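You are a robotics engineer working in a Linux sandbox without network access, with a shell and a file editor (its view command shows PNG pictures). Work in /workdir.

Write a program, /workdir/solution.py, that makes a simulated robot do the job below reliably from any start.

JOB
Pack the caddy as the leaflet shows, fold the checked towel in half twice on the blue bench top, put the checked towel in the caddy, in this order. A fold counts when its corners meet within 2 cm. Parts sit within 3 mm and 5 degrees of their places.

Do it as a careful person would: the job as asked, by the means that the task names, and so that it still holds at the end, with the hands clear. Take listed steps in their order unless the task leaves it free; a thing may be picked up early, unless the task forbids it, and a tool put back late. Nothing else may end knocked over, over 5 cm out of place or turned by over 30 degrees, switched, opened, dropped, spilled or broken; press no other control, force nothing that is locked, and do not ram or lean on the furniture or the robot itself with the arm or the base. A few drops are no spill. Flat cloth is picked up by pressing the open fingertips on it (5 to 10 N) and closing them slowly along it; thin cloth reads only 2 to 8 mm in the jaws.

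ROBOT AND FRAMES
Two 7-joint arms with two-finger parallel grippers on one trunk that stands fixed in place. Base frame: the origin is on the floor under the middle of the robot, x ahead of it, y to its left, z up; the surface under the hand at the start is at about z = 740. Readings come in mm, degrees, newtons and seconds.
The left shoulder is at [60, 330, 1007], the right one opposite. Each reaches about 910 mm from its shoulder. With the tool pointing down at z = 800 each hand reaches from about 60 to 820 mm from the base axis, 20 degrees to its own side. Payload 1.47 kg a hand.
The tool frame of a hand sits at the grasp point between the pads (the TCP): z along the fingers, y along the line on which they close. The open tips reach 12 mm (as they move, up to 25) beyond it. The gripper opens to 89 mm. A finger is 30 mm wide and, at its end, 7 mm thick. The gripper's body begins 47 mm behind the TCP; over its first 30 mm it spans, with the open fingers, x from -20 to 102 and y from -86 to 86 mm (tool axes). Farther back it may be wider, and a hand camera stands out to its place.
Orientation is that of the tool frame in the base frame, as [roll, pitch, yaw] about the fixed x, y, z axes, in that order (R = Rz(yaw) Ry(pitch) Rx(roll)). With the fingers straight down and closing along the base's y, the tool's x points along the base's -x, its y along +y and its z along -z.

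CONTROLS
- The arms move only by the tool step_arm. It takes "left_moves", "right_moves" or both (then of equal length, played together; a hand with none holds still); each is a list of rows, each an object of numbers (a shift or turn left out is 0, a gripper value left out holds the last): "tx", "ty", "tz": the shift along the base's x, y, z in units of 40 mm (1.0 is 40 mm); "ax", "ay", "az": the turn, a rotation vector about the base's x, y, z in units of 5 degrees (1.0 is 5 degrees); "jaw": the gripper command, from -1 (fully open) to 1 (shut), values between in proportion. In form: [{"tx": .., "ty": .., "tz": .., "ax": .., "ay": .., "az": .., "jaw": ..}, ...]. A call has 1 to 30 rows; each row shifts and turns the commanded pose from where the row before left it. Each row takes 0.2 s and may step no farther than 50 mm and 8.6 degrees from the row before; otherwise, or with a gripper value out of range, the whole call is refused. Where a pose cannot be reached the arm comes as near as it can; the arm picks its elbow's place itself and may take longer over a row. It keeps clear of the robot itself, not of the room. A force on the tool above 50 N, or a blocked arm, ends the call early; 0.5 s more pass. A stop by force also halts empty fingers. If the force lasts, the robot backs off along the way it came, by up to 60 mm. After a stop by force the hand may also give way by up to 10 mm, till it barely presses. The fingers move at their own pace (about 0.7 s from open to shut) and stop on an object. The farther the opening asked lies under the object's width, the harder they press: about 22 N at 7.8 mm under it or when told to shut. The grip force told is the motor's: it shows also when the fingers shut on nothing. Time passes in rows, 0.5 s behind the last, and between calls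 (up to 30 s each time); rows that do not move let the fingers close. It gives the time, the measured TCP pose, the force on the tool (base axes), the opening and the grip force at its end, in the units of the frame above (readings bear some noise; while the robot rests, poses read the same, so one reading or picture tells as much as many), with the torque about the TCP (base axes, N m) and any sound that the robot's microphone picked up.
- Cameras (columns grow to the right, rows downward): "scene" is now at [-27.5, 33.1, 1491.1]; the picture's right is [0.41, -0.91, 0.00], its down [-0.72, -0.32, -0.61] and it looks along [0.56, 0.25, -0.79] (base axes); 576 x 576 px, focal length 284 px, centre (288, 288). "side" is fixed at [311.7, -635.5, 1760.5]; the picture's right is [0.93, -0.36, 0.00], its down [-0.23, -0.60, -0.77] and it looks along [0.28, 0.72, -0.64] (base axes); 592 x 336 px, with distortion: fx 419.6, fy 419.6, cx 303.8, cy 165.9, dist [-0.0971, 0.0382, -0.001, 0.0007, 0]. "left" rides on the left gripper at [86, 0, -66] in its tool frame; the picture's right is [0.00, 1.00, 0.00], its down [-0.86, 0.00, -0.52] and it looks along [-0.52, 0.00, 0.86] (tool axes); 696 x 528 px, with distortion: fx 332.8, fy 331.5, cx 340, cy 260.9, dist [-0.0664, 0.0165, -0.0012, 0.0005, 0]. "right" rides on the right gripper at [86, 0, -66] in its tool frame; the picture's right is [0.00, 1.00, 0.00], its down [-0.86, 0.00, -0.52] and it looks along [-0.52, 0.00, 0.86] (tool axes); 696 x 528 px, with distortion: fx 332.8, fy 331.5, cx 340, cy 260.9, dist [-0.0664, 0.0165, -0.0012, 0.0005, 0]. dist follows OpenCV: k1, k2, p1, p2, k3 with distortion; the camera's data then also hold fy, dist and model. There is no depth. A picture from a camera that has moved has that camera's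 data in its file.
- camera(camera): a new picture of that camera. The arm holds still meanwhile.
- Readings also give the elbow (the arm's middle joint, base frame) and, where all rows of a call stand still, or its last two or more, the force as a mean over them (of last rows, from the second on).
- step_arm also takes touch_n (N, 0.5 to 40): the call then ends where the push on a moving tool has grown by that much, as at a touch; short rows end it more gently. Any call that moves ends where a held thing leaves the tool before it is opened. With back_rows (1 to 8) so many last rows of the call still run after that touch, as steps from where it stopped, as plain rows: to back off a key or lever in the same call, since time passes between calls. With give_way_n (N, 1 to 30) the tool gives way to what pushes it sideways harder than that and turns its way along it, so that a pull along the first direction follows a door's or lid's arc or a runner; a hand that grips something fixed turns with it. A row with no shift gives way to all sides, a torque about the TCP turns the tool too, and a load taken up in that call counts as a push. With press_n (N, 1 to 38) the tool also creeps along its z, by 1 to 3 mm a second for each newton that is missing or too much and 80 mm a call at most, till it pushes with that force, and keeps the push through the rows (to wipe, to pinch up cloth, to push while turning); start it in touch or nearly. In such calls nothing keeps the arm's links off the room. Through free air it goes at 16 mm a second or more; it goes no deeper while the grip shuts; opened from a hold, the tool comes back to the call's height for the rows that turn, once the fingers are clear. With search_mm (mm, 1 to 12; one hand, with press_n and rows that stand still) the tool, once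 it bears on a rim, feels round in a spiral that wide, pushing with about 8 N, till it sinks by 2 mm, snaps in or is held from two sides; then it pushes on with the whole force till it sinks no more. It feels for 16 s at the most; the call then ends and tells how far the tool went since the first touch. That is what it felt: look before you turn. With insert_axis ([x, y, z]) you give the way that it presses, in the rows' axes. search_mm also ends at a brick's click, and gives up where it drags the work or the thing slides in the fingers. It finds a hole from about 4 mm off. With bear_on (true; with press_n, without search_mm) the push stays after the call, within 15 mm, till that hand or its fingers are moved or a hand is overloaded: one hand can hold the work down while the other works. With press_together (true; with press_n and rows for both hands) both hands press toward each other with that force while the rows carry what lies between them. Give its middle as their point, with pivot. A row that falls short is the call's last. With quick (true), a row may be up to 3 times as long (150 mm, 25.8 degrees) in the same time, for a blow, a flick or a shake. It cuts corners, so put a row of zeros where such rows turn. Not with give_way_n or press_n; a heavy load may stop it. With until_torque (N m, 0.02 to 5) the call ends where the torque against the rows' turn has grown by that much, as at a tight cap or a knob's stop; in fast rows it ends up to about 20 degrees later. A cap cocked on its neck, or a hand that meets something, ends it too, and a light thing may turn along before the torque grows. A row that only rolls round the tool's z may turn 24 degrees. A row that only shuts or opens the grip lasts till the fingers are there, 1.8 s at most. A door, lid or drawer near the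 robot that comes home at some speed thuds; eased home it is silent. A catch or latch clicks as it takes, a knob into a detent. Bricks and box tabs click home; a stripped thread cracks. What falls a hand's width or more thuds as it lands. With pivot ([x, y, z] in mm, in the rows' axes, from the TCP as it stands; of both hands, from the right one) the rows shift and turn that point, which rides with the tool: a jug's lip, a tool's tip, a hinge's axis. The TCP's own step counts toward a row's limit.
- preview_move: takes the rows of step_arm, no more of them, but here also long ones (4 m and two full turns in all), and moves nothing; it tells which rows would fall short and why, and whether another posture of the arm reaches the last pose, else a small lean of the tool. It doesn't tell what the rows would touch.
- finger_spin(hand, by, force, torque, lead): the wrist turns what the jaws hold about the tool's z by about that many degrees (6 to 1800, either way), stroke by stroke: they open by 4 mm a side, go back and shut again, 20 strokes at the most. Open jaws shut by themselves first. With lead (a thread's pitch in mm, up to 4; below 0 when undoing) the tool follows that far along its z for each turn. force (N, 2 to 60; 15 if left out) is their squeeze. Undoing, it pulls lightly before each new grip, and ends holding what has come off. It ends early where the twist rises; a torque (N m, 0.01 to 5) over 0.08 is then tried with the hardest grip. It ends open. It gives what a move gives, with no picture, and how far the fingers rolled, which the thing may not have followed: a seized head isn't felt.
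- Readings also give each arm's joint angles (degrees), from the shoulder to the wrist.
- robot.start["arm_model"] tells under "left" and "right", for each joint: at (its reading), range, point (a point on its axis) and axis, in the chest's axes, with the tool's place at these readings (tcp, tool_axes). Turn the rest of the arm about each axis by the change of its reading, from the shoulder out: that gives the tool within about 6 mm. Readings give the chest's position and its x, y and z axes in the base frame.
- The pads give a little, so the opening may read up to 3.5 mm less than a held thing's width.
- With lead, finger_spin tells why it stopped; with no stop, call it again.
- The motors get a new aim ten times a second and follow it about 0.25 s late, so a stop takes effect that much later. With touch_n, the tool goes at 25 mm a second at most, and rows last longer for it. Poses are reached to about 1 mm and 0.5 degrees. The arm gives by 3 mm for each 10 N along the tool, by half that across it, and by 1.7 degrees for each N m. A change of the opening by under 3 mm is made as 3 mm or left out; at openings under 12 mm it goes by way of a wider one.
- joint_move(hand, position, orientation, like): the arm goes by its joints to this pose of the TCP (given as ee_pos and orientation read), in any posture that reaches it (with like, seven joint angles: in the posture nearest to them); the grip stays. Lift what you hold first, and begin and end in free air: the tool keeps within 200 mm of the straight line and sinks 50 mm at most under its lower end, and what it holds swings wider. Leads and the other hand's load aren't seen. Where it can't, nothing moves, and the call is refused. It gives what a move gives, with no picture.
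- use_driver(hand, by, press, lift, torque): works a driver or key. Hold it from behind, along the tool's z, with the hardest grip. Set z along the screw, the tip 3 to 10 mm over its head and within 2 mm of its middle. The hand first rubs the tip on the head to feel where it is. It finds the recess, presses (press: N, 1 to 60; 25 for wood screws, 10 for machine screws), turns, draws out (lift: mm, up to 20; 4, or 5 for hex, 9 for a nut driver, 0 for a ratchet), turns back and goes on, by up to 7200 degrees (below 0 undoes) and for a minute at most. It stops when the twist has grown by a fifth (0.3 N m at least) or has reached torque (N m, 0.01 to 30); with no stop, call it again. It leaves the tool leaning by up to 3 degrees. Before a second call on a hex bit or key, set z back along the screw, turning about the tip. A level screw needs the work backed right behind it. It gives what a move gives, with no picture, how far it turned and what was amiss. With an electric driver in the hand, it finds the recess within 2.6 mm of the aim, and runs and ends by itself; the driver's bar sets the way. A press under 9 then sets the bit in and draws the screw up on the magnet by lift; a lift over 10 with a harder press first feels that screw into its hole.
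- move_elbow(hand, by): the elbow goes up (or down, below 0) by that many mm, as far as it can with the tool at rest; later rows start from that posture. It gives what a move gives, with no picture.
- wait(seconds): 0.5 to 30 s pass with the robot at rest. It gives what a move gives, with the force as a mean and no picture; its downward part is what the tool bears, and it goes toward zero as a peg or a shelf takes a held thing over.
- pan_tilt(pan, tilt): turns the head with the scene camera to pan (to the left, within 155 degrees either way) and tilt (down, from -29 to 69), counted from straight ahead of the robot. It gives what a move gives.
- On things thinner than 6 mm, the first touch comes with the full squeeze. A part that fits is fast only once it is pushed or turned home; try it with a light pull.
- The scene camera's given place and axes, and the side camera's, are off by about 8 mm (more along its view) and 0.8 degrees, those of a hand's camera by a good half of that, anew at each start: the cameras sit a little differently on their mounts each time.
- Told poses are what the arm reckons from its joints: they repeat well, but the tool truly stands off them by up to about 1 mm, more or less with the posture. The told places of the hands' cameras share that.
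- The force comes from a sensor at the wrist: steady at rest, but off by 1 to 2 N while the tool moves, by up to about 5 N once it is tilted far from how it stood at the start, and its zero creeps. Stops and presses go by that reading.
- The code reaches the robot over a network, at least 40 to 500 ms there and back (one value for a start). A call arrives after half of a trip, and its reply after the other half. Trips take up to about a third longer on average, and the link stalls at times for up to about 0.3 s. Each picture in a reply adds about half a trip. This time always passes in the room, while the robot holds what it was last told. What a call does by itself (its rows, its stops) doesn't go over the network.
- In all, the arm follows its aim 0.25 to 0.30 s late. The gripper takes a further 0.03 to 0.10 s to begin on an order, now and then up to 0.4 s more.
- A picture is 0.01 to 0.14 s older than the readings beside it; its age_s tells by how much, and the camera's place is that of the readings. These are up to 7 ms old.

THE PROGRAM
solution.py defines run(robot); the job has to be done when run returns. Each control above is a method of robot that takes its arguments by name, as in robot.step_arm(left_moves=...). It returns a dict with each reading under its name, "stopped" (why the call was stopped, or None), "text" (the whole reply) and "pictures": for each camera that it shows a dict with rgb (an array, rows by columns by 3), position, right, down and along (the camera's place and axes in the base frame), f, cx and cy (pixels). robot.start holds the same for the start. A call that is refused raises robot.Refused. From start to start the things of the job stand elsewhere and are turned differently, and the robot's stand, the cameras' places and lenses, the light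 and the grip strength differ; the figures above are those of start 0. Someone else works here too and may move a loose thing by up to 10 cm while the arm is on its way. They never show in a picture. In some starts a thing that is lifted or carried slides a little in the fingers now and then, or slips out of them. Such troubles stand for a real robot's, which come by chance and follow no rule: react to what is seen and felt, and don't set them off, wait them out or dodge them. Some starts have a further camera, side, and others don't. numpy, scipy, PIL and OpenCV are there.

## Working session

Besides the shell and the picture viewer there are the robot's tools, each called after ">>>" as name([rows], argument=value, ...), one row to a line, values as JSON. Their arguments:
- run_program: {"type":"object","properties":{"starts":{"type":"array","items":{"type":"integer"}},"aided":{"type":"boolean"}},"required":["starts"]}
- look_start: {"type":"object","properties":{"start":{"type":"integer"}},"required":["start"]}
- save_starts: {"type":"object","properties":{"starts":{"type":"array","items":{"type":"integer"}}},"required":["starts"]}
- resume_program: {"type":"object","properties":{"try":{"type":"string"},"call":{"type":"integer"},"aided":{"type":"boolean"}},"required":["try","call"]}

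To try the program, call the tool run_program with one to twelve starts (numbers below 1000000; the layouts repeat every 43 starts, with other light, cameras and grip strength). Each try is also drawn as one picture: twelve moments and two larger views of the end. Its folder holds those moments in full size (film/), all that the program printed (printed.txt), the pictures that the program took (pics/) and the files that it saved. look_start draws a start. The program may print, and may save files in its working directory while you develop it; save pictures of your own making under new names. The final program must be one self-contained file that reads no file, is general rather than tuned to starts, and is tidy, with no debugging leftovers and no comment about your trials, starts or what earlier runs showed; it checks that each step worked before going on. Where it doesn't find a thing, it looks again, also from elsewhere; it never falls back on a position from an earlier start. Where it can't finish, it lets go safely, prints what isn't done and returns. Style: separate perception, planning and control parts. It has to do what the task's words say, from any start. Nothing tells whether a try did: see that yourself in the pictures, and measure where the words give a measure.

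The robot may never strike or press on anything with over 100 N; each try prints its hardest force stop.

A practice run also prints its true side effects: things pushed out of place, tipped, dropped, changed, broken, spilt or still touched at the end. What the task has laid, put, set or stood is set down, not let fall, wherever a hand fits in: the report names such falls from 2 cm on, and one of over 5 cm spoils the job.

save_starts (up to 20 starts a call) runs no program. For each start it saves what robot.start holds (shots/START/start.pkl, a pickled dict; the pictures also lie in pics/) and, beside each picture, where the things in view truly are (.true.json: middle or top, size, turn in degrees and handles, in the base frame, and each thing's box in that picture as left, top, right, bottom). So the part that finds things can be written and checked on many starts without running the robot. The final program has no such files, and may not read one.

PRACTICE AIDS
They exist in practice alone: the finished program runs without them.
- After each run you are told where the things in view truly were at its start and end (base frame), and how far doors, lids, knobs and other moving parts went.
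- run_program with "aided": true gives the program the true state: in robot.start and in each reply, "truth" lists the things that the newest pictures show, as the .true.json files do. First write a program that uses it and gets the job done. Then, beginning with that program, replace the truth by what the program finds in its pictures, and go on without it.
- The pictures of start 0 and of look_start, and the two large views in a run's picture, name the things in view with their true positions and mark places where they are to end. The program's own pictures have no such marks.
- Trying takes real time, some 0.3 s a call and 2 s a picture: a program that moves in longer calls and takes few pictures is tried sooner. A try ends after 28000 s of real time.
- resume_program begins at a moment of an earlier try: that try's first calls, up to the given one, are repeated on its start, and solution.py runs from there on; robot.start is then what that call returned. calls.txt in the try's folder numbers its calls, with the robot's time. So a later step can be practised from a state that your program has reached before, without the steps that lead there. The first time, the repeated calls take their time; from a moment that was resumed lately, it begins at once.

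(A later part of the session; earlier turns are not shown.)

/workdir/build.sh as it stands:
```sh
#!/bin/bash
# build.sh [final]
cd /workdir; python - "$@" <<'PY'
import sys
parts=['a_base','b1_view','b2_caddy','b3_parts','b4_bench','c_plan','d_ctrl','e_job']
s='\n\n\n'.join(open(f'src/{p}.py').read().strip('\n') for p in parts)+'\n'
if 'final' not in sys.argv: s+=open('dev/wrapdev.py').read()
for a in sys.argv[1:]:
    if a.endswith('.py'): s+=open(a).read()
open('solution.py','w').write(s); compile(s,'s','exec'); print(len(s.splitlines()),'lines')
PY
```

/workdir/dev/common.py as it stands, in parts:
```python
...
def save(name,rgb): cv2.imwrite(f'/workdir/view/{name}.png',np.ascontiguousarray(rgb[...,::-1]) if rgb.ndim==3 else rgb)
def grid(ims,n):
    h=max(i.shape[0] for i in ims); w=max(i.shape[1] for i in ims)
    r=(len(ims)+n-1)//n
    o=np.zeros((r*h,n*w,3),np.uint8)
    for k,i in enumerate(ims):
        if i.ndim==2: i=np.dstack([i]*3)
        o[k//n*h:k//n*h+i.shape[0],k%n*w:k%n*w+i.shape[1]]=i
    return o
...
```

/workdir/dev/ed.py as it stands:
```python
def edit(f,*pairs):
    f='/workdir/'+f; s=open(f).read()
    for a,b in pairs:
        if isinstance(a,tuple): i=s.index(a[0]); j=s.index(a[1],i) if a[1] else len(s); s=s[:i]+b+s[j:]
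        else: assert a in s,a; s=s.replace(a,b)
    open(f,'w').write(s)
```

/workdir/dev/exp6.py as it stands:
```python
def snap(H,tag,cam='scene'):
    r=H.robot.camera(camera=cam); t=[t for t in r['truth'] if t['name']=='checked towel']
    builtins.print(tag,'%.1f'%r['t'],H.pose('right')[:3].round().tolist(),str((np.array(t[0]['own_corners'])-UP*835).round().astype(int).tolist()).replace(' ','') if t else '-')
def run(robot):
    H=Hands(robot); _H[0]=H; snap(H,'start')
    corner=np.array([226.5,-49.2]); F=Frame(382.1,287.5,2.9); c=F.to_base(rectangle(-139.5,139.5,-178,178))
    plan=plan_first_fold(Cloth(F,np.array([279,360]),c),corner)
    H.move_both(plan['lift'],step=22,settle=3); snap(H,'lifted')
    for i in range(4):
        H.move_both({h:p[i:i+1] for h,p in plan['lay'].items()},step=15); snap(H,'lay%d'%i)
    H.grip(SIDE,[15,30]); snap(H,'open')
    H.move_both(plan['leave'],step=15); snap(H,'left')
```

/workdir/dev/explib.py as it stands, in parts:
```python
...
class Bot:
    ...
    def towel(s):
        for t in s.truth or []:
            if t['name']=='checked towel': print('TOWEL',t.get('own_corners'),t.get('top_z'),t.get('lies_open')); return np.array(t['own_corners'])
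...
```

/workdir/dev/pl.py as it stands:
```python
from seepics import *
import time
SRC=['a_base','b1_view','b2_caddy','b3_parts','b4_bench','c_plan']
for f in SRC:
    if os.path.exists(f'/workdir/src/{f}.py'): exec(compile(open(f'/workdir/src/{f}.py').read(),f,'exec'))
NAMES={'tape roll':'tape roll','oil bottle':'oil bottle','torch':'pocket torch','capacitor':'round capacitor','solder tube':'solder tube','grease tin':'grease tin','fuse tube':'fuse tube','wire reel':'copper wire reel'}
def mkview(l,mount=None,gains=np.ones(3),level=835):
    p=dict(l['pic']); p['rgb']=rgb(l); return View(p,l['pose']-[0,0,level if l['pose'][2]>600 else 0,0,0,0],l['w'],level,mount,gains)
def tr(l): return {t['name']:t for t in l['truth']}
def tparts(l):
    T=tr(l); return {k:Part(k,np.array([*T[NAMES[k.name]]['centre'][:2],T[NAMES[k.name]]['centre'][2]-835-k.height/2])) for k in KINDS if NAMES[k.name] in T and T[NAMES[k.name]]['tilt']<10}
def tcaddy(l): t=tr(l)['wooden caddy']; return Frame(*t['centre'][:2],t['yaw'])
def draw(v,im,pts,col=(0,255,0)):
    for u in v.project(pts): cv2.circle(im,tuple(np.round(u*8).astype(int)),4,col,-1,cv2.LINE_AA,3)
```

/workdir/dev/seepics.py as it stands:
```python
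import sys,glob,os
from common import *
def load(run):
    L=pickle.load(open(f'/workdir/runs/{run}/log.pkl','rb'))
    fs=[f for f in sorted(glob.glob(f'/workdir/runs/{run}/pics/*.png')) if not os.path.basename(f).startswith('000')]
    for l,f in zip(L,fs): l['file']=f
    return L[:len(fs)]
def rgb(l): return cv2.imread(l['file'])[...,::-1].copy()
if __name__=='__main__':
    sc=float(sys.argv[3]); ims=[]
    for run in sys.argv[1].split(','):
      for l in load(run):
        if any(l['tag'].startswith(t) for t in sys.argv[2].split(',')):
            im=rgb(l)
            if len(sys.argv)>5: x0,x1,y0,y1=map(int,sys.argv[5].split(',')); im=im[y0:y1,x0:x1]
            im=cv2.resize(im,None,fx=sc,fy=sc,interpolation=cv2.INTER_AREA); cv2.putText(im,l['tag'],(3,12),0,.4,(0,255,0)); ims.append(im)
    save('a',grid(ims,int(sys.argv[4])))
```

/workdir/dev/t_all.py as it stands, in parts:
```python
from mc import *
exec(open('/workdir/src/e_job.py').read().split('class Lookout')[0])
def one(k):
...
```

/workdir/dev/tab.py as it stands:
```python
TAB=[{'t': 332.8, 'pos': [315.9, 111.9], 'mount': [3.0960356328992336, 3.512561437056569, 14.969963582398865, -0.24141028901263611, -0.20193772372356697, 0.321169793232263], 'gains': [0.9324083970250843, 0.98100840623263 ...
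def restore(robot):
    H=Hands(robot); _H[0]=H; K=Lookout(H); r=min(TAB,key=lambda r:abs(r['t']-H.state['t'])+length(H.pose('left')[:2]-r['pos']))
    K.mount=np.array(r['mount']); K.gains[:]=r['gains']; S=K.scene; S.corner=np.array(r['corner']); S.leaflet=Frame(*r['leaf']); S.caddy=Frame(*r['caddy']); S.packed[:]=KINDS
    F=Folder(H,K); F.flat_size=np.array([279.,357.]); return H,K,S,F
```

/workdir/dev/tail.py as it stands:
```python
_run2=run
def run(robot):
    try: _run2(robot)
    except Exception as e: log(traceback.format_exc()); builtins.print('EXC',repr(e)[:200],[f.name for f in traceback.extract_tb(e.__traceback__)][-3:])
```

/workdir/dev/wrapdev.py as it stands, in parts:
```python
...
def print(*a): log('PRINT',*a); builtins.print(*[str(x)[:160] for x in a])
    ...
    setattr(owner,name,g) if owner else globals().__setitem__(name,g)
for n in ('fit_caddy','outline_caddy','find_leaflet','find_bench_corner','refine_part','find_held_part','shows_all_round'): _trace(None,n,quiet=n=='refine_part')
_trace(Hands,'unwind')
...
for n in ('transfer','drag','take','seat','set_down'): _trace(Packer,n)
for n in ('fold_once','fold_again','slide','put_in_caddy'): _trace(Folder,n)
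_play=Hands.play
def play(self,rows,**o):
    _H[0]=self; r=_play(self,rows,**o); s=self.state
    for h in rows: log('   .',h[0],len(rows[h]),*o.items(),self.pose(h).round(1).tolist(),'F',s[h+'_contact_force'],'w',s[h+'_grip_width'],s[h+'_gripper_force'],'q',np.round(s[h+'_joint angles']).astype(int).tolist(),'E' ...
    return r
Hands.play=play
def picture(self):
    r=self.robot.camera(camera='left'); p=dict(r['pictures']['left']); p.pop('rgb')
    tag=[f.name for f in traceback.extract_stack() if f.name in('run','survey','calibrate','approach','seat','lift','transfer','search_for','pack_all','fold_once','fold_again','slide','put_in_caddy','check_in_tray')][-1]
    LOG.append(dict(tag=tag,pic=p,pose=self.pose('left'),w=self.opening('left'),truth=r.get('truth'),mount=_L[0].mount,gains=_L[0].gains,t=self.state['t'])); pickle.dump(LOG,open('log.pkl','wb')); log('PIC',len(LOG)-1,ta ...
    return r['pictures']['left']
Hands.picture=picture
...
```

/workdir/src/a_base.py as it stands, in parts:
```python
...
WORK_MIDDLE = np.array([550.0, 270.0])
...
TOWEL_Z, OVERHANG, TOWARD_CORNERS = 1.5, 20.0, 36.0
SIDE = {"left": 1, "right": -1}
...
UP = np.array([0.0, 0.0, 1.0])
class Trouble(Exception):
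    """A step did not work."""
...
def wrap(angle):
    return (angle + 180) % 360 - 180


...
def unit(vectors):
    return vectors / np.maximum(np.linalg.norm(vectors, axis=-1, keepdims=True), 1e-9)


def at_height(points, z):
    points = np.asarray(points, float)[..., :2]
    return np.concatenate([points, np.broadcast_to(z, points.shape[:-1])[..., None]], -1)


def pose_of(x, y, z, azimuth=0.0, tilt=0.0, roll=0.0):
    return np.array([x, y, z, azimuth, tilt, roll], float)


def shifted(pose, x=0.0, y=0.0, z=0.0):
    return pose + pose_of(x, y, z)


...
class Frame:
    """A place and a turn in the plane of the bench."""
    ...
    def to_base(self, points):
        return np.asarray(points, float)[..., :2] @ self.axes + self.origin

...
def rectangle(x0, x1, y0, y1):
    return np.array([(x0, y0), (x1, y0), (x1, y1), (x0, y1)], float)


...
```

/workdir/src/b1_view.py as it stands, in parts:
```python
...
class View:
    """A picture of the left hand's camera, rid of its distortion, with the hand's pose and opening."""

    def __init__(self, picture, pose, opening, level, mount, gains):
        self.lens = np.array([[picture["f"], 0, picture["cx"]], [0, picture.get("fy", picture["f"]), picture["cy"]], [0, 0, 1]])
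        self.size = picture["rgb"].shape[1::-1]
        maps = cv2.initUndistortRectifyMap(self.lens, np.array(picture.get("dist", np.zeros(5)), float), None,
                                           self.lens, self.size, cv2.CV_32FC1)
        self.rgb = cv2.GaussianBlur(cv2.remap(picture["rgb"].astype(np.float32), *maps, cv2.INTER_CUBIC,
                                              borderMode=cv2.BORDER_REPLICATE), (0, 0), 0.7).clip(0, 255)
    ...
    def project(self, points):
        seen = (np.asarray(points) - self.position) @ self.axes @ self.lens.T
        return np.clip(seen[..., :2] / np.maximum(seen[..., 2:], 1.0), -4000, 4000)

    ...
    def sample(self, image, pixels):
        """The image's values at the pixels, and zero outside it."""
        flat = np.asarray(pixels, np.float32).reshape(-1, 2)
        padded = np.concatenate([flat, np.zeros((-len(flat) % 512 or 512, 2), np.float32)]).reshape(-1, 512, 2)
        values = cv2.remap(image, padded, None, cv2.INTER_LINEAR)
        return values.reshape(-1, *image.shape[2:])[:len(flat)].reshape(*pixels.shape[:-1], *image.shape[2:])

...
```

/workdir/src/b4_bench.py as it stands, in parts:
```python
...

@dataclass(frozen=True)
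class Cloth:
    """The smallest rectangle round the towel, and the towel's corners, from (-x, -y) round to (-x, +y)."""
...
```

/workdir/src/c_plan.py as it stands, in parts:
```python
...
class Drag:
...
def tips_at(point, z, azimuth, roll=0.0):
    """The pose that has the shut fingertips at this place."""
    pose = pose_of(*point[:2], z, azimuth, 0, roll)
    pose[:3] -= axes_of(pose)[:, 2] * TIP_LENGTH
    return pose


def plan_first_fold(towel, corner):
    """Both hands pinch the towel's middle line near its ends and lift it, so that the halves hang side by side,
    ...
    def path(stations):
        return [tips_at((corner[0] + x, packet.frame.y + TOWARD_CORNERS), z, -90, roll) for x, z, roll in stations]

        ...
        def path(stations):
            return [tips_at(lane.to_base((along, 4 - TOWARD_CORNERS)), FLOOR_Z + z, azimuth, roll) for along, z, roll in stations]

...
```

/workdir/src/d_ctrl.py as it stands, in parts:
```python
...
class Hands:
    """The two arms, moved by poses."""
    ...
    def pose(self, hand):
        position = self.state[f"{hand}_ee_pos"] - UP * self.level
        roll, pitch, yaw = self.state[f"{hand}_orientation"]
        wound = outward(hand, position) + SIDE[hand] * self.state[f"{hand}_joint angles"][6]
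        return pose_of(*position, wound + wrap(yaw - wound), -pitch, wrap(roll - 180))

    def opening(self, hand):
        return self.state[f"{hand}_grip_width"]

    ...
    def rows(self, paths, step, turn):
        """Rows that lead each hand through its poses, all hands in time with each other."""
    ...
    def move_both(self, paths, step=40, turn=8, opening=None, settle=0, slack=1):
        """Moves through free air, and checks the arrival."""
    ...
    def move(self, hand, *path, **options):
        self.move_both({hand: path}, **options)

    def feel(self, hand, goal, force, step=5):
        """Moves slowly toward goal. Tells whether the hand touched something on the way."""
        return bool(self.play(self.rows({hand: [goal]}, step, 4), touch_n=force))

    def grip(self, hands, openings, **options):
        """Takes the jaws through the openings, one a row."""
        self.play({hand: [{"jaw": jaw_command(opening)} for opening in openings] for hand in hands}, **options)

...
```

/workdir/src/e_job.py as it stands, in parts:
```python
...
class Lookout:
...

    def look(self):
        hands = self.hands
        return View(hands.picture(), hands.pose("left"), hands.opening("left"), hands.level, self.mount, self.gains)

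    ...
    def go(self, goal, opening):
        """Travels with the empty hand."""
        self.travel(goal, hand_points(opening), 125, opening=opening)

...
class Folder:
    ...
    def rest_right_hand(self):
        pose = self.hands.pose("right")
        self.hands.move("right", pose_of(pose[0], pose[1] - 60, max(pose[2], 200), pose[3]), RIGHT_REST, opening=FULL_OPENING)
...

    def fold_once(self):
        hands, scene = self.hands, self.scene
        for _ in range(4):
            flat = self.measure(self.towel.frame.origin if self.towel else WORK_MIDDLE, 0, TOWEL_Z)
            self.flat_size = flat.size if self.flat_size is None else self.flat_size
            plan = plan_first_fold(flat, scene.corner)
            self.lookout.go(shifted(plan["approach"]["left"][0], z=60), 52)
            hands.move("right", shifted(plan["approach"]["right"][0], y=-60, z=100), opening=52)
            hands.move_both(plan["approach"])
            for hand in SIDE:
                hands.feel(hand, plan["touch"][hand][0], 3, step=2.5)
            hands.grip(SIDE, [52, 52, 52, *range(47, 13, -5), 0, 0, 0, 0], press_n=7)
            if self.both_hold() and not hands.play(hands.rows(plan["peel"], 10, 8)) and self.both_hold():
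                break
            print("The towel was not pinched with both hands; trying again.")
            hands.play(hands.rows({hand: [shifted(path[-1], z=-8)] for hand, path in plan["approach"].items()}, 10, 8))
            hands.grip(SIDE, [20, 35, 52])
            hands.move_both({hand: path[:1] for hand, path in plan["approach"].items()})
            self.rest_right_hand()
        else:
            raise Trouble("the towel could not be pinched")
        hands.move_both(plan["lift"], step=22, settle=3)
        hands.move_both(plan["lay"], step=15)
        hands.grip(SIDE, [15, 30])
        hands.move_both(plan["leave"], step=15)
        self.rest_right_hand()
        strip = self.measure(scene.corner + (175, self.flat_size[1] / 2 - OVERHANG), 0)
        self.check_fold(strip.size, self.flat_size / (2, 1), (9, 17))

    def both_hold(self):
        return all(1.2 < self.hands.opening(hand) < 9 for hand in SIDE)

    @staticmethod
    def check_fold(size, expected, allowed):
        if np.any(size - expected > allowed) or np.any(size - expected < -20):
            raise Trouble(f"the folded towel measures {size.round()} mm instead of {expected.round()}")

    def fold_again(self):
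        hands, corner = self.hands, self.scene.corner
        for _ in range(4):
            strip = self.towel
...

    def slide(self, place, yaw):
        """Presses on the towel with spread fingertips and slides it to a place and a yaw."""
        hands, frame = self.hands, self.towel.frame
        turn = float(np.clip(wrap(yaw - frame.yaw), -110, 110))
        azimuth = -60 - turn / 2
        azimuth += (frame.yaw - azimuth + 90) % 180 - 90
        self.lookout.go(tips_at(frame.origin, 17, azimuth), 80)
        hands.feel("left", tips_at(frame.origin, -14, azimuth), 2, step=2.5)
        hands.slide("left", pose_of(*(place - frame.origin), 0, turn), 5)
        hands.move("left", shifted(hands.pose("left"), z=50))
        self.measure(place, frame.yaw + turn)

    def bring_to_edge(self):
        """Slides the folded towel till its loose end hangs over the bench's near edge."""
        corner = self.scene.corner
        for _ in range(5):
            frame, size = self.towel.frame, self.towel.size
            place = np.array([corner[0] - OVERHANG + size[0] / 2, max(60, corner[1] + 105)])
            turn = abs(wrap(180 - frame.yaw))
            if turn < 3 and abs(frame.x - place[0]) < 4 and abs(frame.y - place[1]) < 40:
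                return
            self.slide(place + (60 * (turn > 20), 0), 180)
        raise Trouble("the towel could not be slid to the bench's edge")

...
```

```bash
cd /workdir; sed -i "s/'%.1f'%r\['t'\],//" dev/exp6.py; sed -i "s/builtins.print(tag,H.pose/H.robot.camera(camera='right'); builtins.print(tag,H.pose/" dev/exp6.py; ./build.sh dev/exp6.py dev/tail.py
```

```text
1909 lines
```

>>> resume_program(try="049_start71", call=135, aided=true)

```text
start 71: the program ran to its end; ended at 333 s after 24 calls; force stops 0; side effects: none; picture: runs/051_start71/film.png
truly, at the start (base frame, mm): wooden caddy middle [450.0, 768.0, 861.0], turned 16.0 degrees; oil bottle middle [562.0, 64.0, 890.0], turned 10.0 degrees; tape roll middle [727.0, 357.0, 844.0], turned -135.0 degrees; round capacitor middle [834.0, 382.0, 869.0], turned -100.0 degrees; pocket torch middle [587.0, 545.0, 890.0], turned -90.0 degrees; grease tin middle [637.0, 466.0, 858.0], turned -18.0 degrees; solder tube middle [507.0, -10.0, 872.0], turned 52.0 degrees; copper wire reel middle [605.0, 352.0, 860.0], turned -172.0 degrees; fuse tube middle [667.0, 135.0, 862.0], turned 172.0 degrees; checked towel middle [384.0, 288.0, 836.0], its own corners [[251.0, 104.0, 836.0], [530.0, 117.0, 836.0], [508.0, 471.0, 836.0], [239.0, 461.0, 836.0]], 99% lying open; blue bench top top [635.0, 495.0, 835.0], turned -90.0 degrees; caddy top [466.0, 712.0, 843.0], turned 16.0 degrees
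truly, at the end (base frame, mm): wooden caddy middle [454.0, 763.0, 861.0], turned 16.0 degrees; oil bottle middle [329.0, 858.0, 898.0], turned 94.0 degrees; tape roll middle [389.0, 876.0, 874.0], turned -47.0 degrees; round capacitor middle [449.0, 893.0, 877.0], turned -69.0 degrees; pocket torch middle [510.0, 910.0, 898.0], turned -57.0 degrees; grease tin middle [346.0, 798.0, 866.0], turned 47.0 degrees; solder tube middle [407.0, 816.0, 880.0], turned -176.0 degrees; copper wire reel middle [467.0, 834.0, 868.0], turned -150.0 degrees; fuse tube middle [527.0, 852.0, 870.0], turned -122.0 degrees; checked towel middle [314.0, 99.0, 837.0], its own corners [[308.0, -75.0, 803.0], [388.0, -73.0, 822.0], [398.0, 279.0, 836.0], [397.0, 254.0, 836.0]], 55% lying open; blue bench top top [635.0, 495.0, 835.0], turned -90.0 degrees; caddy top [470.0, 707.0, 843.0], turned 16.0 degrees; run capacitor middle [531.0, -178.0, 749.0], turned -82.0 degrees
start [390.0, 134.0, 50.0] [[302,93,1],[508,114,1],[487,469,1],[255,449,1]]
lifted [418.0, -44.0, 185.0] [[427,-83,93],[427,-70,39],[422,287,39],[417,270,37]]
lay0 [435.0, -45.0, 159.0] [[442,-83,67],[440,-70,14],[432,286,14],[427,270,12]]
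lay1 [413.0, -44.0, 130.0] [[423,-80,38],[433,-69,-3],[432,287,1],[430,271,1]]
lay2 [324.0, -44.0, 44.0] [[369,-83,-10],[442,-70,-3],[442,285,1],[424,268,1]]
lay3 [284.0, -43.0, 33.0] [[332,-83,-18],[405,-70,-4],[405,286,1],[401,264,1]]
open [284.0, -44.0, 33.0] [[325,-83,-20],[402,-70,-5],[406,283,1],[401,261,1]]
left [245.0, -44.0, 174.0] [[308,-75,-32],[388,-73,-13],[398,279,1],[397,254,1]]
```

```bash
cd /workdir; ls runs/051_start71/pics | head -30; cd dev; ./py - <<'E'
from pl import *
fs=sorted(glob.glob('/workdir/runs/051_start71/pics/*.png'))+sorted(glob.glob('/workdir/runs/051_start71/pics/*.jpg'))
R=[f for f in fs if 'right' in f][:3]; S=[f for f in fs if 'scene' in f][:3]
print(R,S)
ims=[cv2.resize(cv2.imread(f)[...,::-1],(464,352)) for f in R]+[cv2.resize(cv2.imread(f)[...,::-1][150:414,150:498],(464,352)) for f in S]
save('a',grid(ims,3))
E
```

```text
169_scene.json
169_scene.png
170_right.json
170_right.png
172_scene.json
172_scene.png
173_right.json
173_right.png
175_scene.json
175_scene.png
176_right.json
176_right.png
178_scene.json
178_scene.png
179_right.json
179_right.png
181_scene.json
181_scene.png
182_right.json
182_right.png
184_scene.json
184_scene.png
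185_right.json
185_right.png
187_scene.json
187_scene.png
188_right.json
188_right.png
190_scene.json
190_scene.png
['/workdir/runs/051_start71/pics/170_right.png', '/workdir/runs/051_start71/pics/173_right.png', '/workdir/runs/051_start71/pics/176_right.png'] ['/workdir/runs/051_start71/pics/169_scene.png', '/workdir/runs/051_start71/pics/172_scene.png', '/workdir/runs/051_start71/pics/175_scene.png']
```

View /workdir/view/a.png

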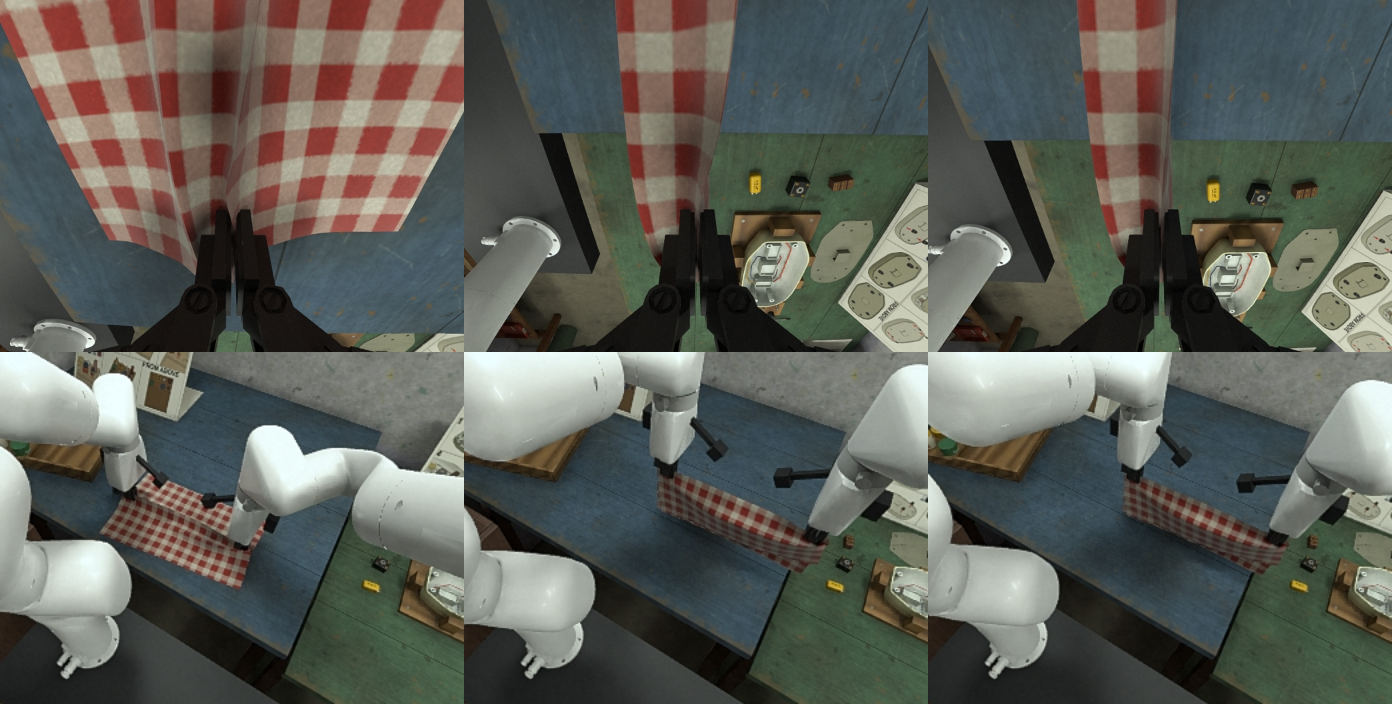

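```bash
cd /workdir; cat > dev/exp6.py <<'E'
def snap(H,tag,cam='scene'):
    r=H.robot.camera(camera=cam); t=[t for t in r['truth'] if t['name']=='checked towel']; H.robot.camera(camera='right')
    builtins.print(tag,H.pose('right').round(1).tolist(),H.opening('left'),H.opening('right'),str((np.array(t[0]['own_corners'])-UP*835).round().astype(int).tolist()).replace(' ','') if t else '-')
def run(robot):
    H=Hands(robot); _H[0]=H; snap(H,'start')
    corner=np.array([226.5,-49.2]); F=Frame(382.1,287.5,2.9); c=F.to_base(rectangle(-139.5,139.5,-178,178))
    plan=plan_first_fold(Cloth(F,np.array([279,360]),c),corner)
    for seq in ([52,52,52],[47,42],[37,32],[27,22],[17,0,0,0,0]):
        H.grip(SIDE,seq,press_n=7); snap(H,'g')
    H.play(H.rows(plan["peel"], 10, 8)); snap(H,'peel')
E
./build.sh dev/exp6.py dev/tail.py
```

```text
1907 lines
```

>>> resume_program(try="049_start71", call=133, aided=true)

```text
start 71: the program ran to its end; ended at 318 s after 21 calls; force stops 0; side effects: cd towel is still touched; picture: runs/052_start71/film.png
truly, at the start (base frame, mm): wooden caddy middle [450.0, 768.0, 861.0], turned 16.0 degrees; oil bottle middle [562.0, 64.0, 890.0], turned 10.0 degrees; tape roll middle [727.0, 357.0, 844.0], turned -135.0 degrees; round capacitor middle [834.0, 382.0, 869.0], turned -100.0 degrees; pocket torch middle [587.0, 545.0, 890.0], turned -90.0 degrees; grease tin middle [637.0, 466.0, 858.0], turned -18.0 degrees; solder tube middle [507.0, -10.0, 872.0], turned 52.0 degrees; copper wire reel middle [605.0, 352.0, 860.0], turned -172.0 degrees; fuse tube middle [667.0, 135.0, 862.0], turned 172.0 degrees; checked towel middle [384.0, 288.0, 836.0], its own corners [[251.0, 104.0, 836.0], [530.0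, 117.0, 836.0], [508.0, 471.0, 836.0], [239.0, 461.0, 836.0]], 99% lying open; blue bench top top [635.0, 495.0, 835.0], turned -90.0 degrees; caddy top [466.0, 712.0, 843.0], turned 16.0 degrees
truly, at the end (base frame, mm): wooden caddy middle [454.0, 763.0, 861.0], turned 16.0 degrees; oil bottle middle [329.0, 858.0, 898.0], turned 94.0 degrees; tape roll middle [389.0, 876.0, 874.0], turned -47.0 degrees; round capacitor middle [449.0, 893.0, 877.0], turned -69.0 degrees; pocket torch middle [510.0, 910.0, 898.0], turned -57.0 degrees; grease tin middle [346.0, 798.0, 866.0], turned 47.0 degrees; solder tube middle [407.0, 816.0, 880.0], turned -176.0 degrees; copper wire reel middle [467.0, 834.0, 868.0], turned -150.0 degrees; fuse tube middle [527.0, 852.0, 870.0], turned -122.0 degrees; checked towel middle [381.0, 286.0, 843.0], its own corners [[274.0, 101.0, 836.0], [506.0, 115.0, 836.0], [485.0, 469.0, 836.0], [256.0, 457.0, 836.0]], 84% lying open; blue bench top top [635.0, 495.0, 835.0], turned -90.0 degrees; caddy top [470.0, 707.0, 843.0], turned 16.0 degrees; run capacitor middle [531.0, -178.0, 749.0], turned -82.0 degrees; speed switch middle [610.0, -183.0, 750.0], turned -96.0 degrees
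start [390.6, 136.4, 24.6, 92.9, 0.2, 0.0] 52.1 52.1 [[251,104,1],[530,117,1],[508,471,1],[239,460,1]]
g [390.5, 136.4, 24.2, 92.9, 0.3, -0.1] 52.7 52.5 [[251,104,1],[530,117,1],[508,471,1],[239,460,1]]
g [391.3, 137.5, 25.3, 92.9, 0.2, 0.0] 42.8 42.8 [[257,103,1],[526,116,1],[510,470,1],[244,462,1]]
g [390.8, 137.2, 26.5, 92.9, 0.3, 0.0] 32.3 32.3 [[262,103,1],[520,115,1],[506,471,1],[249,462,1]]
g [391.2, 137.2, 26.9, 93.0, 0.4, -0.1] 22.9 22.5 [[267,104,1],[516,115,1],[501,471,1],[255,463,1]]
g [390.9, 137.0, 26.4, 93.0, 0.5, -0.2] 2.7 2.3 [[273,103,1],[510,114,1],[495,471,1],[259,462,1]]
peel [388.8, 133.6, 49.4, 93.0, -0.2, 0.2] 2.7 2.3 [[274,101,1],[506,115,1],[485,469,1],[256,457,1]]
```

```bash
cd /workdir/dev; cat > vp.py <<'E'
from pl import *
import sys
fs=[f for f in sorted(glob.glob('/workdir/runs/%s/pics/*.png'%sys.argv[1])) if sys.argv[2] in f.split('/')[-1]]
if len(sys.argv)>3 and sys.argv[3]!='all': fs=[fs[int(i)] for i in sys.argv[3].split(',')]
sc=float(sys.argv[4]) if len(sys.argv)>4 else .5
ims=[cv2.resize(cv2.imread(f)[...,::-1],None,fx=sc,fy=sc,interpolation=cv2.INTER_AREA) for f in fs]
for f,im in zip(fs,ims): cv2.putText(im,f.split('/')[-1],(3,12),0,.4,(0,255,0))
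save('a',grid(ims,int(sys.argv[5]) if len(sys.argv)>5 else 4))
E
./py vp.py 052_start71 right
```

```text
(no output)
```

View /workdir/view/a.png

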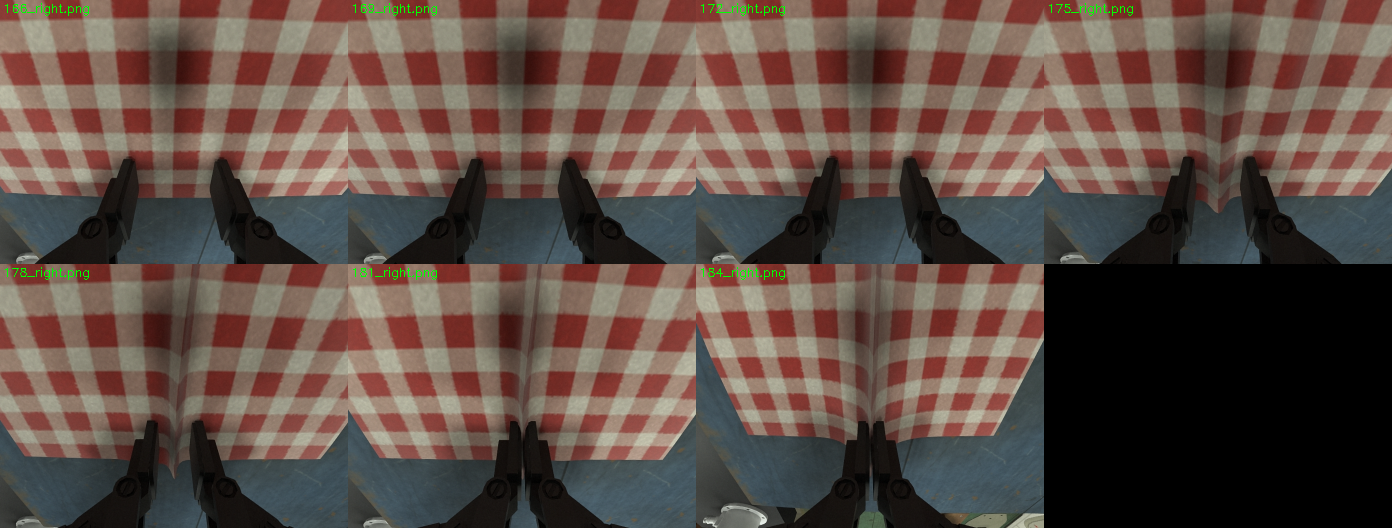

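```bash
cd /workdir; cat > dev/exp6.py <<'E'
def snap(H,tag,cam='scene'):
    r=H.robot.camera(camera=cam); t=[t for t in r['truth'] if t['name']=='checked towel']; H.robot.camera(camera='right')
    builtins.print(tag,H.pose('right').round(1).tolist(),H.opening('left'),H.opening('right'),str((np.array(t[0]['own_corners'])-UP*835).round().astype(int).tolist()).replace(' ','') if t else '-')
def run(robot):
    H=Hands(robot); _H[0]=H; snap(H,'start'); robot.camera(camera='left')
    corner=np.array([226.5,-49.2]); F=Frame(382.1,287.5,2.9); c=F.to_base(rectangle(-139.5,139.5,-178,178))
    plan=plan_first_fold(Cloth(F,np.array([279,360]),c),corner)
    H.play(H.rows(plan["peel"], 10, 8)); snap(H,'peel')
    H.play(H.rows({h:[shifted(p[0],z=-26)] for h,p in plan["peel"].items()}, 10, 8)); snap(H,'down')
    H.grip(SIDE,[0,0,0,10,*range(15,86,5),85,85],press_n=5); snap(H,'spread')
    H.move_both({hand: path[:1] for hand, path in plan["approach"].items()}); snap(H,'up')
E
./build.sh dev/exp6.py dev/tail.py
```

```text
1908 lines
```

>>> resume_program(try="049_start71", call=134, aided=true)

```text
start 71: the program ran to its end; ended at 324 s after 16 calls; force stops 0; side effects: none; picture: runs/053_start71/film.png
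truly, at the start (base frame, mm): wooden caddy middle [450.0, 768.0, 861.0], turned 16.0 degrees; oil bottle middle [562.0, 64.0, 890.0], turned 10.0 degrees; tape roll middle [727.0, 357.0, 844.0], turned -135.0 degrees; round capacitor middle [834.0, 382.0, 869.0], turned -100.0 degrees; pocket torch middle [587.0, 545.0, 890.0], turned -90.0 degrees; grease tin middle [637.0, 466.0, 858.0], turned -18.0 degrees; solder tube middle [507.0, -10.0, 872.0], turned 52.0 degrees; copper wire reel middle [605.0, 352.0, 860.0], turned -172.0 degrees; fuse tube middle [667.0, 135.0, 862.0], turned 172.0 degrees; checked towel middle [384.0, 288.0, 836.0], its own corners [[251.0, 104.0, 836.0], [530.0, 117.0, 836.0], [508.0, 471.0, 836.0], [239.0, 461.0, 836.0]], 99% lying open; blue bench top top [635.0, 495.0, 835.0], turned -90.0 degrees; caddy top [466.0, 712.0, 843.0], turned 16.0 degrees
truly, at the end (base frame, mm): wooden caddy middle [454.0, 763.0, 861.0], turned 16.0 degrees; oil bottle middle [329.0, 858.0, 898.0], turned 94.0 degrees; tape roll middle [389.0, 876.0, 874.0], turned -47.0 degrees; round capacitor middle [449.0, 893.0, 877.0], turned -69.0 degrees; pocket torch middle [510.0, 910.0, 898.0], turned -57.0 degrees; grease tin middle [346.0, 798.0, 866.0], turned 47.0 degrees; solder tube middle [407.0, 816.0, 880.0], turned -176.0 degrees; copper wire reel middle [467.0, 834.0, 868.0], turned -150.0 degrees; fuse tube middle [527.0, 852.0, 870.0], turned -122.0 degrees; checked towel middle [378.0, 285.0, 837.0], its own corners [[274.0, 100.0, 836.0], [517.0, 116.0, 836.0], [495.0, 470.0, 836.0], [238.0, 448.0, 836.0]], 91% lying open; blue bench top top [635.0, 495.0, 835.0], turned -90.0 degrees; caddy top [470.0, 707.0, 843.0], turned 16.0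 degrees; run capacitor middle [531.0, -178.0, 749.0], turned -82.0 degrees; speed switch middle [610.0, -183.0, 750.0], turned -96.0 degrees
start [390.9, 137.2, 27.1, 92.9, 0.6, -0.2] 2.7 2.3 [[295,98,1],[511,114,1],[495,471,1],[257,456,1]]
peel [388.7, 134.3, 49.3, 92.9, -0.6, 0.2] 2.7 2.3 [[302,93,1],[506,114,1],[486,469,1],[256,449,1]]
down [390.6, 134.0, 28.1, 92.8, 0.1, 0.0] 2.7 2.3 [[302,94,1],[512,116,1],[490,470,1],[253,449,1]]
spread [390.8, 133.9, 15.3, 92.7, -0.0, 0.0] 86.1 85.7 [[274,101,1],[517,116,1],[497,470,1],[238,447,1]]
up [388.9, 134.5, 121.5, 93.2, -0.0, 0.0] 85.7 84.8 [[274,100,1],[517,116,1],[495,470,1],[238,448,1]]
```

```bash
cd /workdir/dev; ./py vp.py 053_start71 t.png all .66 3
```

```text
(no output)
```

View /workdir/view/a.png

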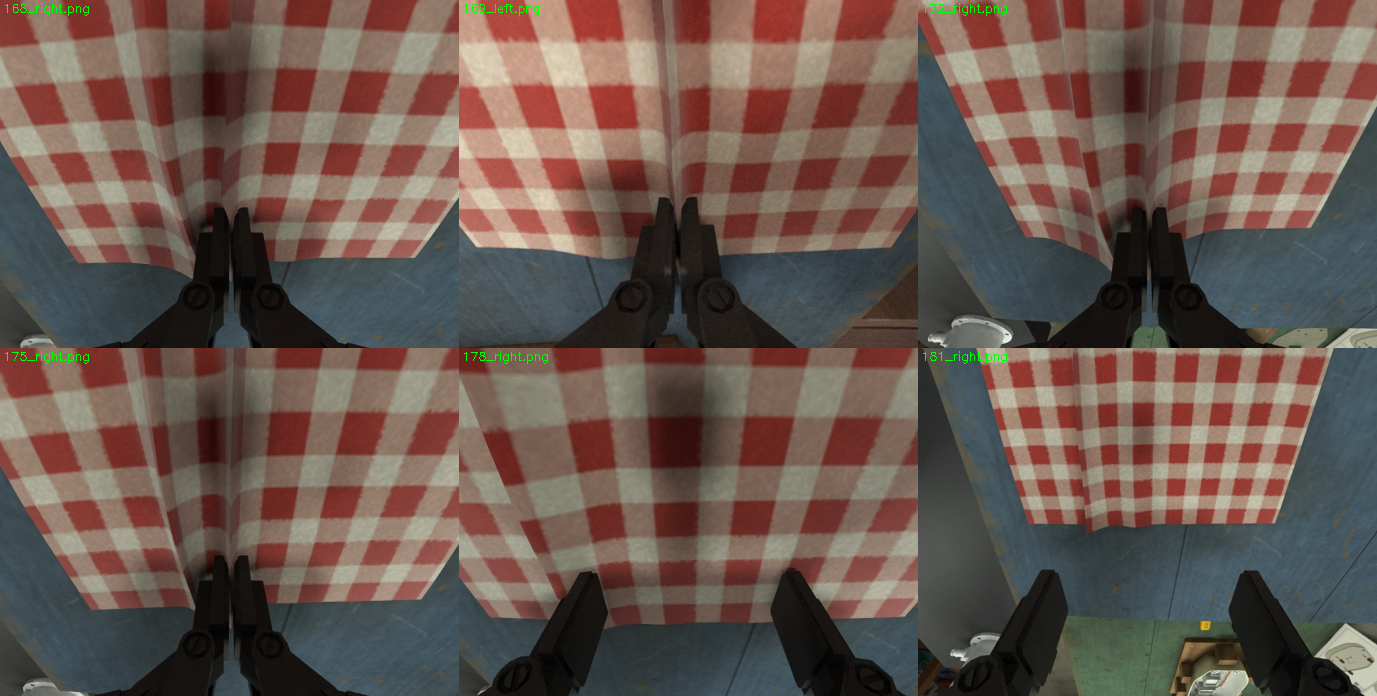

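```bash
cd /workdir/dev; ./py - <<'E'
import ed
ed.edit('src/b4_bench.py',('''@dataclass(frozen=True)
class Cloth:''','''def pinch_offset(view):
    """How far the middle of the towel's end is to the side of the black fingers that pinch it. It needs no
    calibrated camera, as the cloth is redder than blue and the bench is not."""
    frame, sideways = Frame(*view.pose[:2], view.pose[3]), np.arange(-160, 161)

    def colours(ahead, z):
        return view.sample(view.rgb, view.project(at_height(frame.to_base(np.stack(np.meshgrid(ahead, sideways), -1)), z)))

    below = colours(np.arange(-20, 26, 3), TOWEL_Z)
    bare = sideways[np.sum(below[..., 0] > below[..., 2], 1) < 3]
    middle = (bare[bare < -40].max(initial=-160) + bare[bare > 40].min(initial=160)) / 2
    reds = colours([15], view.pose[2] - 14)[np.abs(sideways) < 24, 0, 0]
    fingers = np.flatnonzero(reds < 0.7 * reds.min() + 0.3 * np.percentile(reds, 80)) - len(reds) // 2
    return middle - (fingers[0] + fingers[-1]) / 2 if len(fingers) else middle


@dataclass(frozen=True)
class Cloth:'''))
ed.edit('src/b1_view.py',("A picture of the left hand's camera,","A picture of a hand's camera,"))
ed.edit('src/d_ctrl.py',('''    def picture(self):
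        return self.robot.camera(camera="left")["pictures"]["left"]''','''    def picture(self, hand):
        return self.robot.camera(camera=hand)["pictures"][hand]'''))
ed.edit('src/e_job.py',('''    def look(self):
        hands = self.hands
        return View(hands.picture(), hands.pose("left"), hands.opening("left"), hands.level, self.mount, self.gains)''',
'''    def look(self, hand="left"):
        hands, mount = self.hands, self.mount if hand == "left" else None
        return View(hands.picture(hand), hands.pose(hand), hands.opening(hand), hands.level, mount, self.gains)'''),
(('''    def fold_once(self):''','''        hands.move_both(plan["lift"]'''),'''    def fold_once(self):
        hands, scene = self.hands, self.scene
        self.flat_size = self.measure(self.towel.frame.origin if self.towel else WORK_MIDDLE, 0, TOWEL_Z).size
        for attempt in range(5):
            flat = self.towel
            plan = plan_first_fold(flat, scene.corner)
            if self.pinch(plan, 7 + attempt):
                break
            print("The towel was not pinched evenly with both hands; trying again.")
            hands.play(hands.rows({hand: [shifted(path[0], z=18)] for hand, path in plan["touch"].items()}, 10, 8))
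            hands.grip(SIDE, [0, 0, *range(12, 53, 5)], press_n=4)
            hands.move_both({hand: path[:1] for hand, path in plan["approach"].items()})
            self.rest_right_hand()
            self.smooth(flat)
        else:
            raise Trouble("the towel could not be pinched")
'''),
(('''    def both_hold(self):''','''    @staticmethod'''),'''    def pinch(self, plan, tolerance):
        """Pinches the middle line with both hands and raises it a little. Tells whether both hold it, with
        equal halves on both sides."""
        hands = self.hands

        def both_hold():
            return all(1.2 < hands.opening(hand) < 9 for hand in SIDE)

        self.lookout.go(shifted(plan["approach"]["left"][0], z=60), 52)
        hands.move("right", shifted(plan["approach"]["right"][0], y=-60, z=100), opening=52)
        hands.move_both(plan["approach"])
        for hand in SIDE:
            hands.feel(hand, plan["touch"][hand][0], 3, step=2.5)
        hands.grip(SIDE, [52, 52, 52, *range(47, 13, -5), 0, 0, 0, 0], press_n=7)
        return (both_hold() and not hands.play(hands.rows(plan["peel"], 10, 8)) and both_hold()
                and all(abs(pinch_offset(self.lookout.look(hand))) < tolerance for hand in SIDE))

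    def smooth(self, flat):
        """Draws the corners that a pinch has pulled in back out to where they were, which opens any pleat."""
        outwards = rectangle(-1, 1, 0, 0) @ flat.frame.axes
        self.measure(flat.frame.origin, 0, TOWEL_Z)
        for _ in range(3):
            corners = self.towel.corners
            missing = np.sum((flat.corners - corners) * outwards, 1)
            if max(missing[:2].sum(), missing[2:].sum()) < 12:
                return
            for corner, outward_way, distance in zip(corners, outwards, missing):
                if distance > 6:
                    point = corner + 34 * unit(flat.frame.origin - corner)
                    self.push(point, flat.frame.yaw, 16, outward_way * min(distance + 3, 60), 0)
            self.measure(flat.frame.origin, 0, TOWEL_Z)

'''),
(('''    def slide(self, place, yaw):''','''    def bring_to_edge'''),'''    def push(self, point, azimuth, opening, shift, turn):
        """Presses on the towel at a point with the left fingertips, and shifts and turns them."""
        hands = self.hands
        self.lookout.go(tips_at(point, 17, azimuth), opening)
        hands.feel("left", tips_at(point, -14, azimuth), 2, step=2.5)
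        hands.slide("left", pose_of(*shift, 0, turn), 5)
        hands.move("left", shifted(hands.pose("left"), z=50))

    def slide(self, place, yaw):
        """Slides the folded towel to a place and a yaw."""
        frame = self.towel.frame
        turn = float(np.clip(wrap(yaw - frame.yaw), -110, 110))
        azimuth = -60 - turn / 2
        self.push(frame.origin, azimuth + (frame.yaw - azimuth + 90) % 180 - 90, 80, place - frame.origin, turn)
        self.measure(place, frame.yaw + turn)

'''))
ed.edit('dev/wrapdev.py',("def picture(self):\n    r=self.robot.camera(camera='left'); p=dict(r['pictures']['left'])","def picture(self,hand):\n    r=self.robot.camera(camera=hand); p=dict(r['pictures'][hand])"),
("pose=self.pose('left'),w=self.opening('left')","hand=hand,pose=self.pose(hand),w=self.opening(hand)"),("return r['pictures']['left']","return r['pictures'][hand]"),
("'find_held_part',","'find_held_part','pinch_offset',"),("'fold_once','fold_again','slide','put_in_caddy','check_in_tray')][-1]","'fold_once','pinch','smooth','fold_again','slide','put_in_caddy','check_in_tray')][-1]"),("for n in ('fold_once','fold_again',","for n in ('fold_once','pinch','push','fold_again',"))
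E
cat seepics.py | head -30
cat > exp6.py <<'E'
def run(robot):
    H,K,S,F=restore(robot)
    Fr=Frame(382.1,287.5,2.9); flat=Cloth(Fr,np.array([279,360]),np.array([[251,104],[530,117],[508,471],[239,460.]]))
    F.towel=flat; m=F.measure; pin=F.pinch; n=[0,0]
    def measure(*a):
        n[0]+=1
        if n[0]==1: return flat
        r=m(*a); builtins.print('meas',r.corners.round().astype(int).tolist(),[t['own_corners'] for t in LOG[-1]['truth'] if t['name']=='checked towel'][0]); return r
    def pinch(plan,tol):
        n[1]+=1
        if n[1]>1: return pin(plan,tol)
        builtins.print([pinch_offset(K.look(h)) for h in SIDE]); return False
    F.measure=measure; F.pinch=pinch; F.fold_once(); F.fold_again()
E
sed -i "s/'t': 332.8/'t': 312/" tab.py; cd ..; ./build.sh dev/tab.py dev/exp6.py dev/tail.py
```

```text
import sys,glob,os
from common import *
def load(run):
    L=pickle.load(open(f'/workdir/runs/{run}/log.pkl','rb'))
    fs=[f for f in sorted(glob.glob(f'/workdir/runs/{run}/pics/*.png')) if not os.path.basename(f).startswith('000')]
    for l,f in zip(L,fs): l['file']=f
    return L[:len(fs)]
def rgb(l): return cv2.imread(l['file'])[...,::-1].copy()
if __name__=='__main__':
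    sc=float(sys.argv[3]); ims=[]
    for run in sys.argv[1].split(','):
      for l in load(run):
        if any(l['tag'].startswith(t) for t in sys.argv[2].split(',')):
            im=rgb(l)
            if len(sys.argv)>5: x0,x1,y0,y1=map(int,sys.argv[5].split(',')); im=im[y0:y1,x0:x1]
            im=cv2.resize(im,None,fx=sc,fy=sc,interpolation=cv2.INTER_AREA); cv2.putText(im,l['tag'],(3,12),0,.4,(0,255,0)); ims.append(im)
    save('a',grid(ims,int(sys.argv[4])))
1959 lines
```

>>> resume_program(try="049_start71", call=135, aided=true)

```text
start 71: the program ran to its end; ended at 446 s after 55 calls; force stops 0; side effects: none; picture: runs/054_start71/film.png
truly, at the start (base frame, mm): wooden caddy middle [450.0, 768.0, 861.0], turned 16.0 degrees; oil bottle middle [562.0, 64.0, 890.0], turned 10.0 degrees; tape roll middle [727.0, 357.0, 844.0], turned -135.0 degrees; round capacitor middle [834.0, 382.0, 869.0], turned -100.0 degrees; pocket torch middle [587.0, 545.0, 890.0], turned -90.0 degrees; grease tin middle [637.0, 466.0, 858.0], turned -18.0 degrees; solder tube middle [507.0, -10.0, 872.0], turned 52.0 degrees; copper wire reel middle [605.0, 352.0, 860.0], turned -172.0 degrees; fuse tube middle [667.0, 135.0, 862.0], turned 172.0 degrees; checked towel middle [384.0, 288.0, 836.0], its own corners [[251.0, 104.0, 836.0], [530.0, 117.0, 836.0], [508.0, 471.0, 836.0], [239.0, 461.0, 836.0]], 99% lying open; blue bench top top [635.0, 495.0, 835.0], turned -90.0 degrees; caddy top [466.0, 712.0, 843.0], turned 16.0 degrees
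truly, at the end (base frame, mm): wooden caddy middle [454.0, 763.0, 861.0], turned 16.0 degrees; oil bottle middle [329.0, 858.0, 898.0], turned 94.0 degrees; tape roll middle [389.0, 876.0, 874.0], turned -47.0 degrees; round capacitor middle [449.0, 893.0, 877.0], turned -69.0 degrees; pocket torch middle [510.0, 910.0, 898.0], turned -57.0 degrees; grease tin middle [346.0, 798.0, 866.0], turned 47.0 degrees; solder tube middle [407.0, 816.0, 880.0], turned -176.0 degrees; copper wire reel middle [467.0, 834.0, 868.0], turned -150.0 degrees; fuse tube middle [527.0, 852.0, 870.0], turned -122.0 degrees; checked towel middle [337.0, 197.0, 838.0], its own corners [[399.0, 282.0, 841.0], [405.0, 281.0, 839.0], [405.0, 283.0, 838.0], [401.0, 282.0, 836.0]], 28% lying open; blue bench top top [635.0, 495.0, 835.0], turned -90.0 degrees; caddy top [470.0, 707.0, 843.0], turned 16.0 degrees
[np.float64(-1.0), np.float64(-13.5)]
The towel was not pinched evenly with both hands; trying again.
meas [[289, 98], [523, 121], [493, 470], [247, 445]] [[287.0, 100.0, 836.0], [523.0, 119.0, 836.0], [495.0, 473.0, 836.0], [245.0, 448.0, 836.0]]
meas [[264, 98], [532, 124], [504, 475], [232, 451]] [[260.0, 98.0, 836.0], [532.0, 122.0, 836.0], [505.0, 477.0, 836.0], [231.0, 455.0, 836.0]]
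meas [[265, -71], [402, -68], [404, 283], [268, 288]] [[397.0, -73.0, 826.0], [403.0, -70.0, 833.0], [404.0, 286.0, 838.0], [401.0, 284.0, 836.0]]
meas [[404, 109], [404, 280], [269, 283], [265, 111]] [[399.0, 282.0, 841.0], [405.0, 281.0, 839.0], [405.0, 283.0, 838.0], [401.0, 282.0, 836.0]]
```

```bash
cd /workdir; grep -v '^ *[0-9.]* *\. ' runs/054_start71/log.txt | cut -c1-200
```

```text
 313.2 > fold_once ()
 313.2 PIC 0 pinch
 313.2    pinch_offset -1.00
 313.2 PIC 1 pinch
 313.2    pinch_offset -13.50
 313.2 PRINT The towel was not pinched evenly with both hands; trying again.
 326.7 > measure_towel ([382.1, 287.5] 0 1.50)
 330.0 PIC 2 smooth
 330.0    shows_all_round True
 330.0    measure_towel Cloth(F(389.8,287.5,6.1),[253.0, 366.0])
 330.0 > push ([304.1, 129.0] 2.90 16 [-40.7, -2.1] 0)
 338.7 > push ([501.1, 146.9] 2.90 16 [9.7, 0.5] 0)
 346.7 > push ([475.5, 441.4] 2.90 16 [17.9, 0.9] 0)
 349.1 > unwind (left)
 359.1 > push ([269.2, 419.2] 2.90 16 [-10.3, -0.5] 0)
 367.2 > measure_towel ([382.1, 287.5] 0 1.50)
 369.6 PIC 3 smooth
 369.6    shows_all_round True
 369.6    measure_towel Cloth(F(383.1,286.8,5.2),[280.0, 360.0])
 369.6 > pinch (. 8)
 395.4 PIC 4 pinch
 395.4    pinch_offset -1.00
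 395.4 PIC 5 pinch
 395.4    pinch_offset -1.50
 395.4    pinch True
 413.8 > measure_towel ([401.5, 110.8] 0 4.00)
 416.8 PIC 6 fold_once
 416.8    shows_all_round True
 416.8    measure_towel Cloth(F(335.1,107.5,-0.3),[142.0, 360.0])
 416.8 > fold_again ()
 443.4 > measure_towel ([335.5, 197.5] 90 4.00)
 445.7 PIC 7 fold_again
 445.7    shows_all_round True
 445.7    measure_towel Cloth(F(336.5,194.3,89.3),[179.0, 141.0])
```

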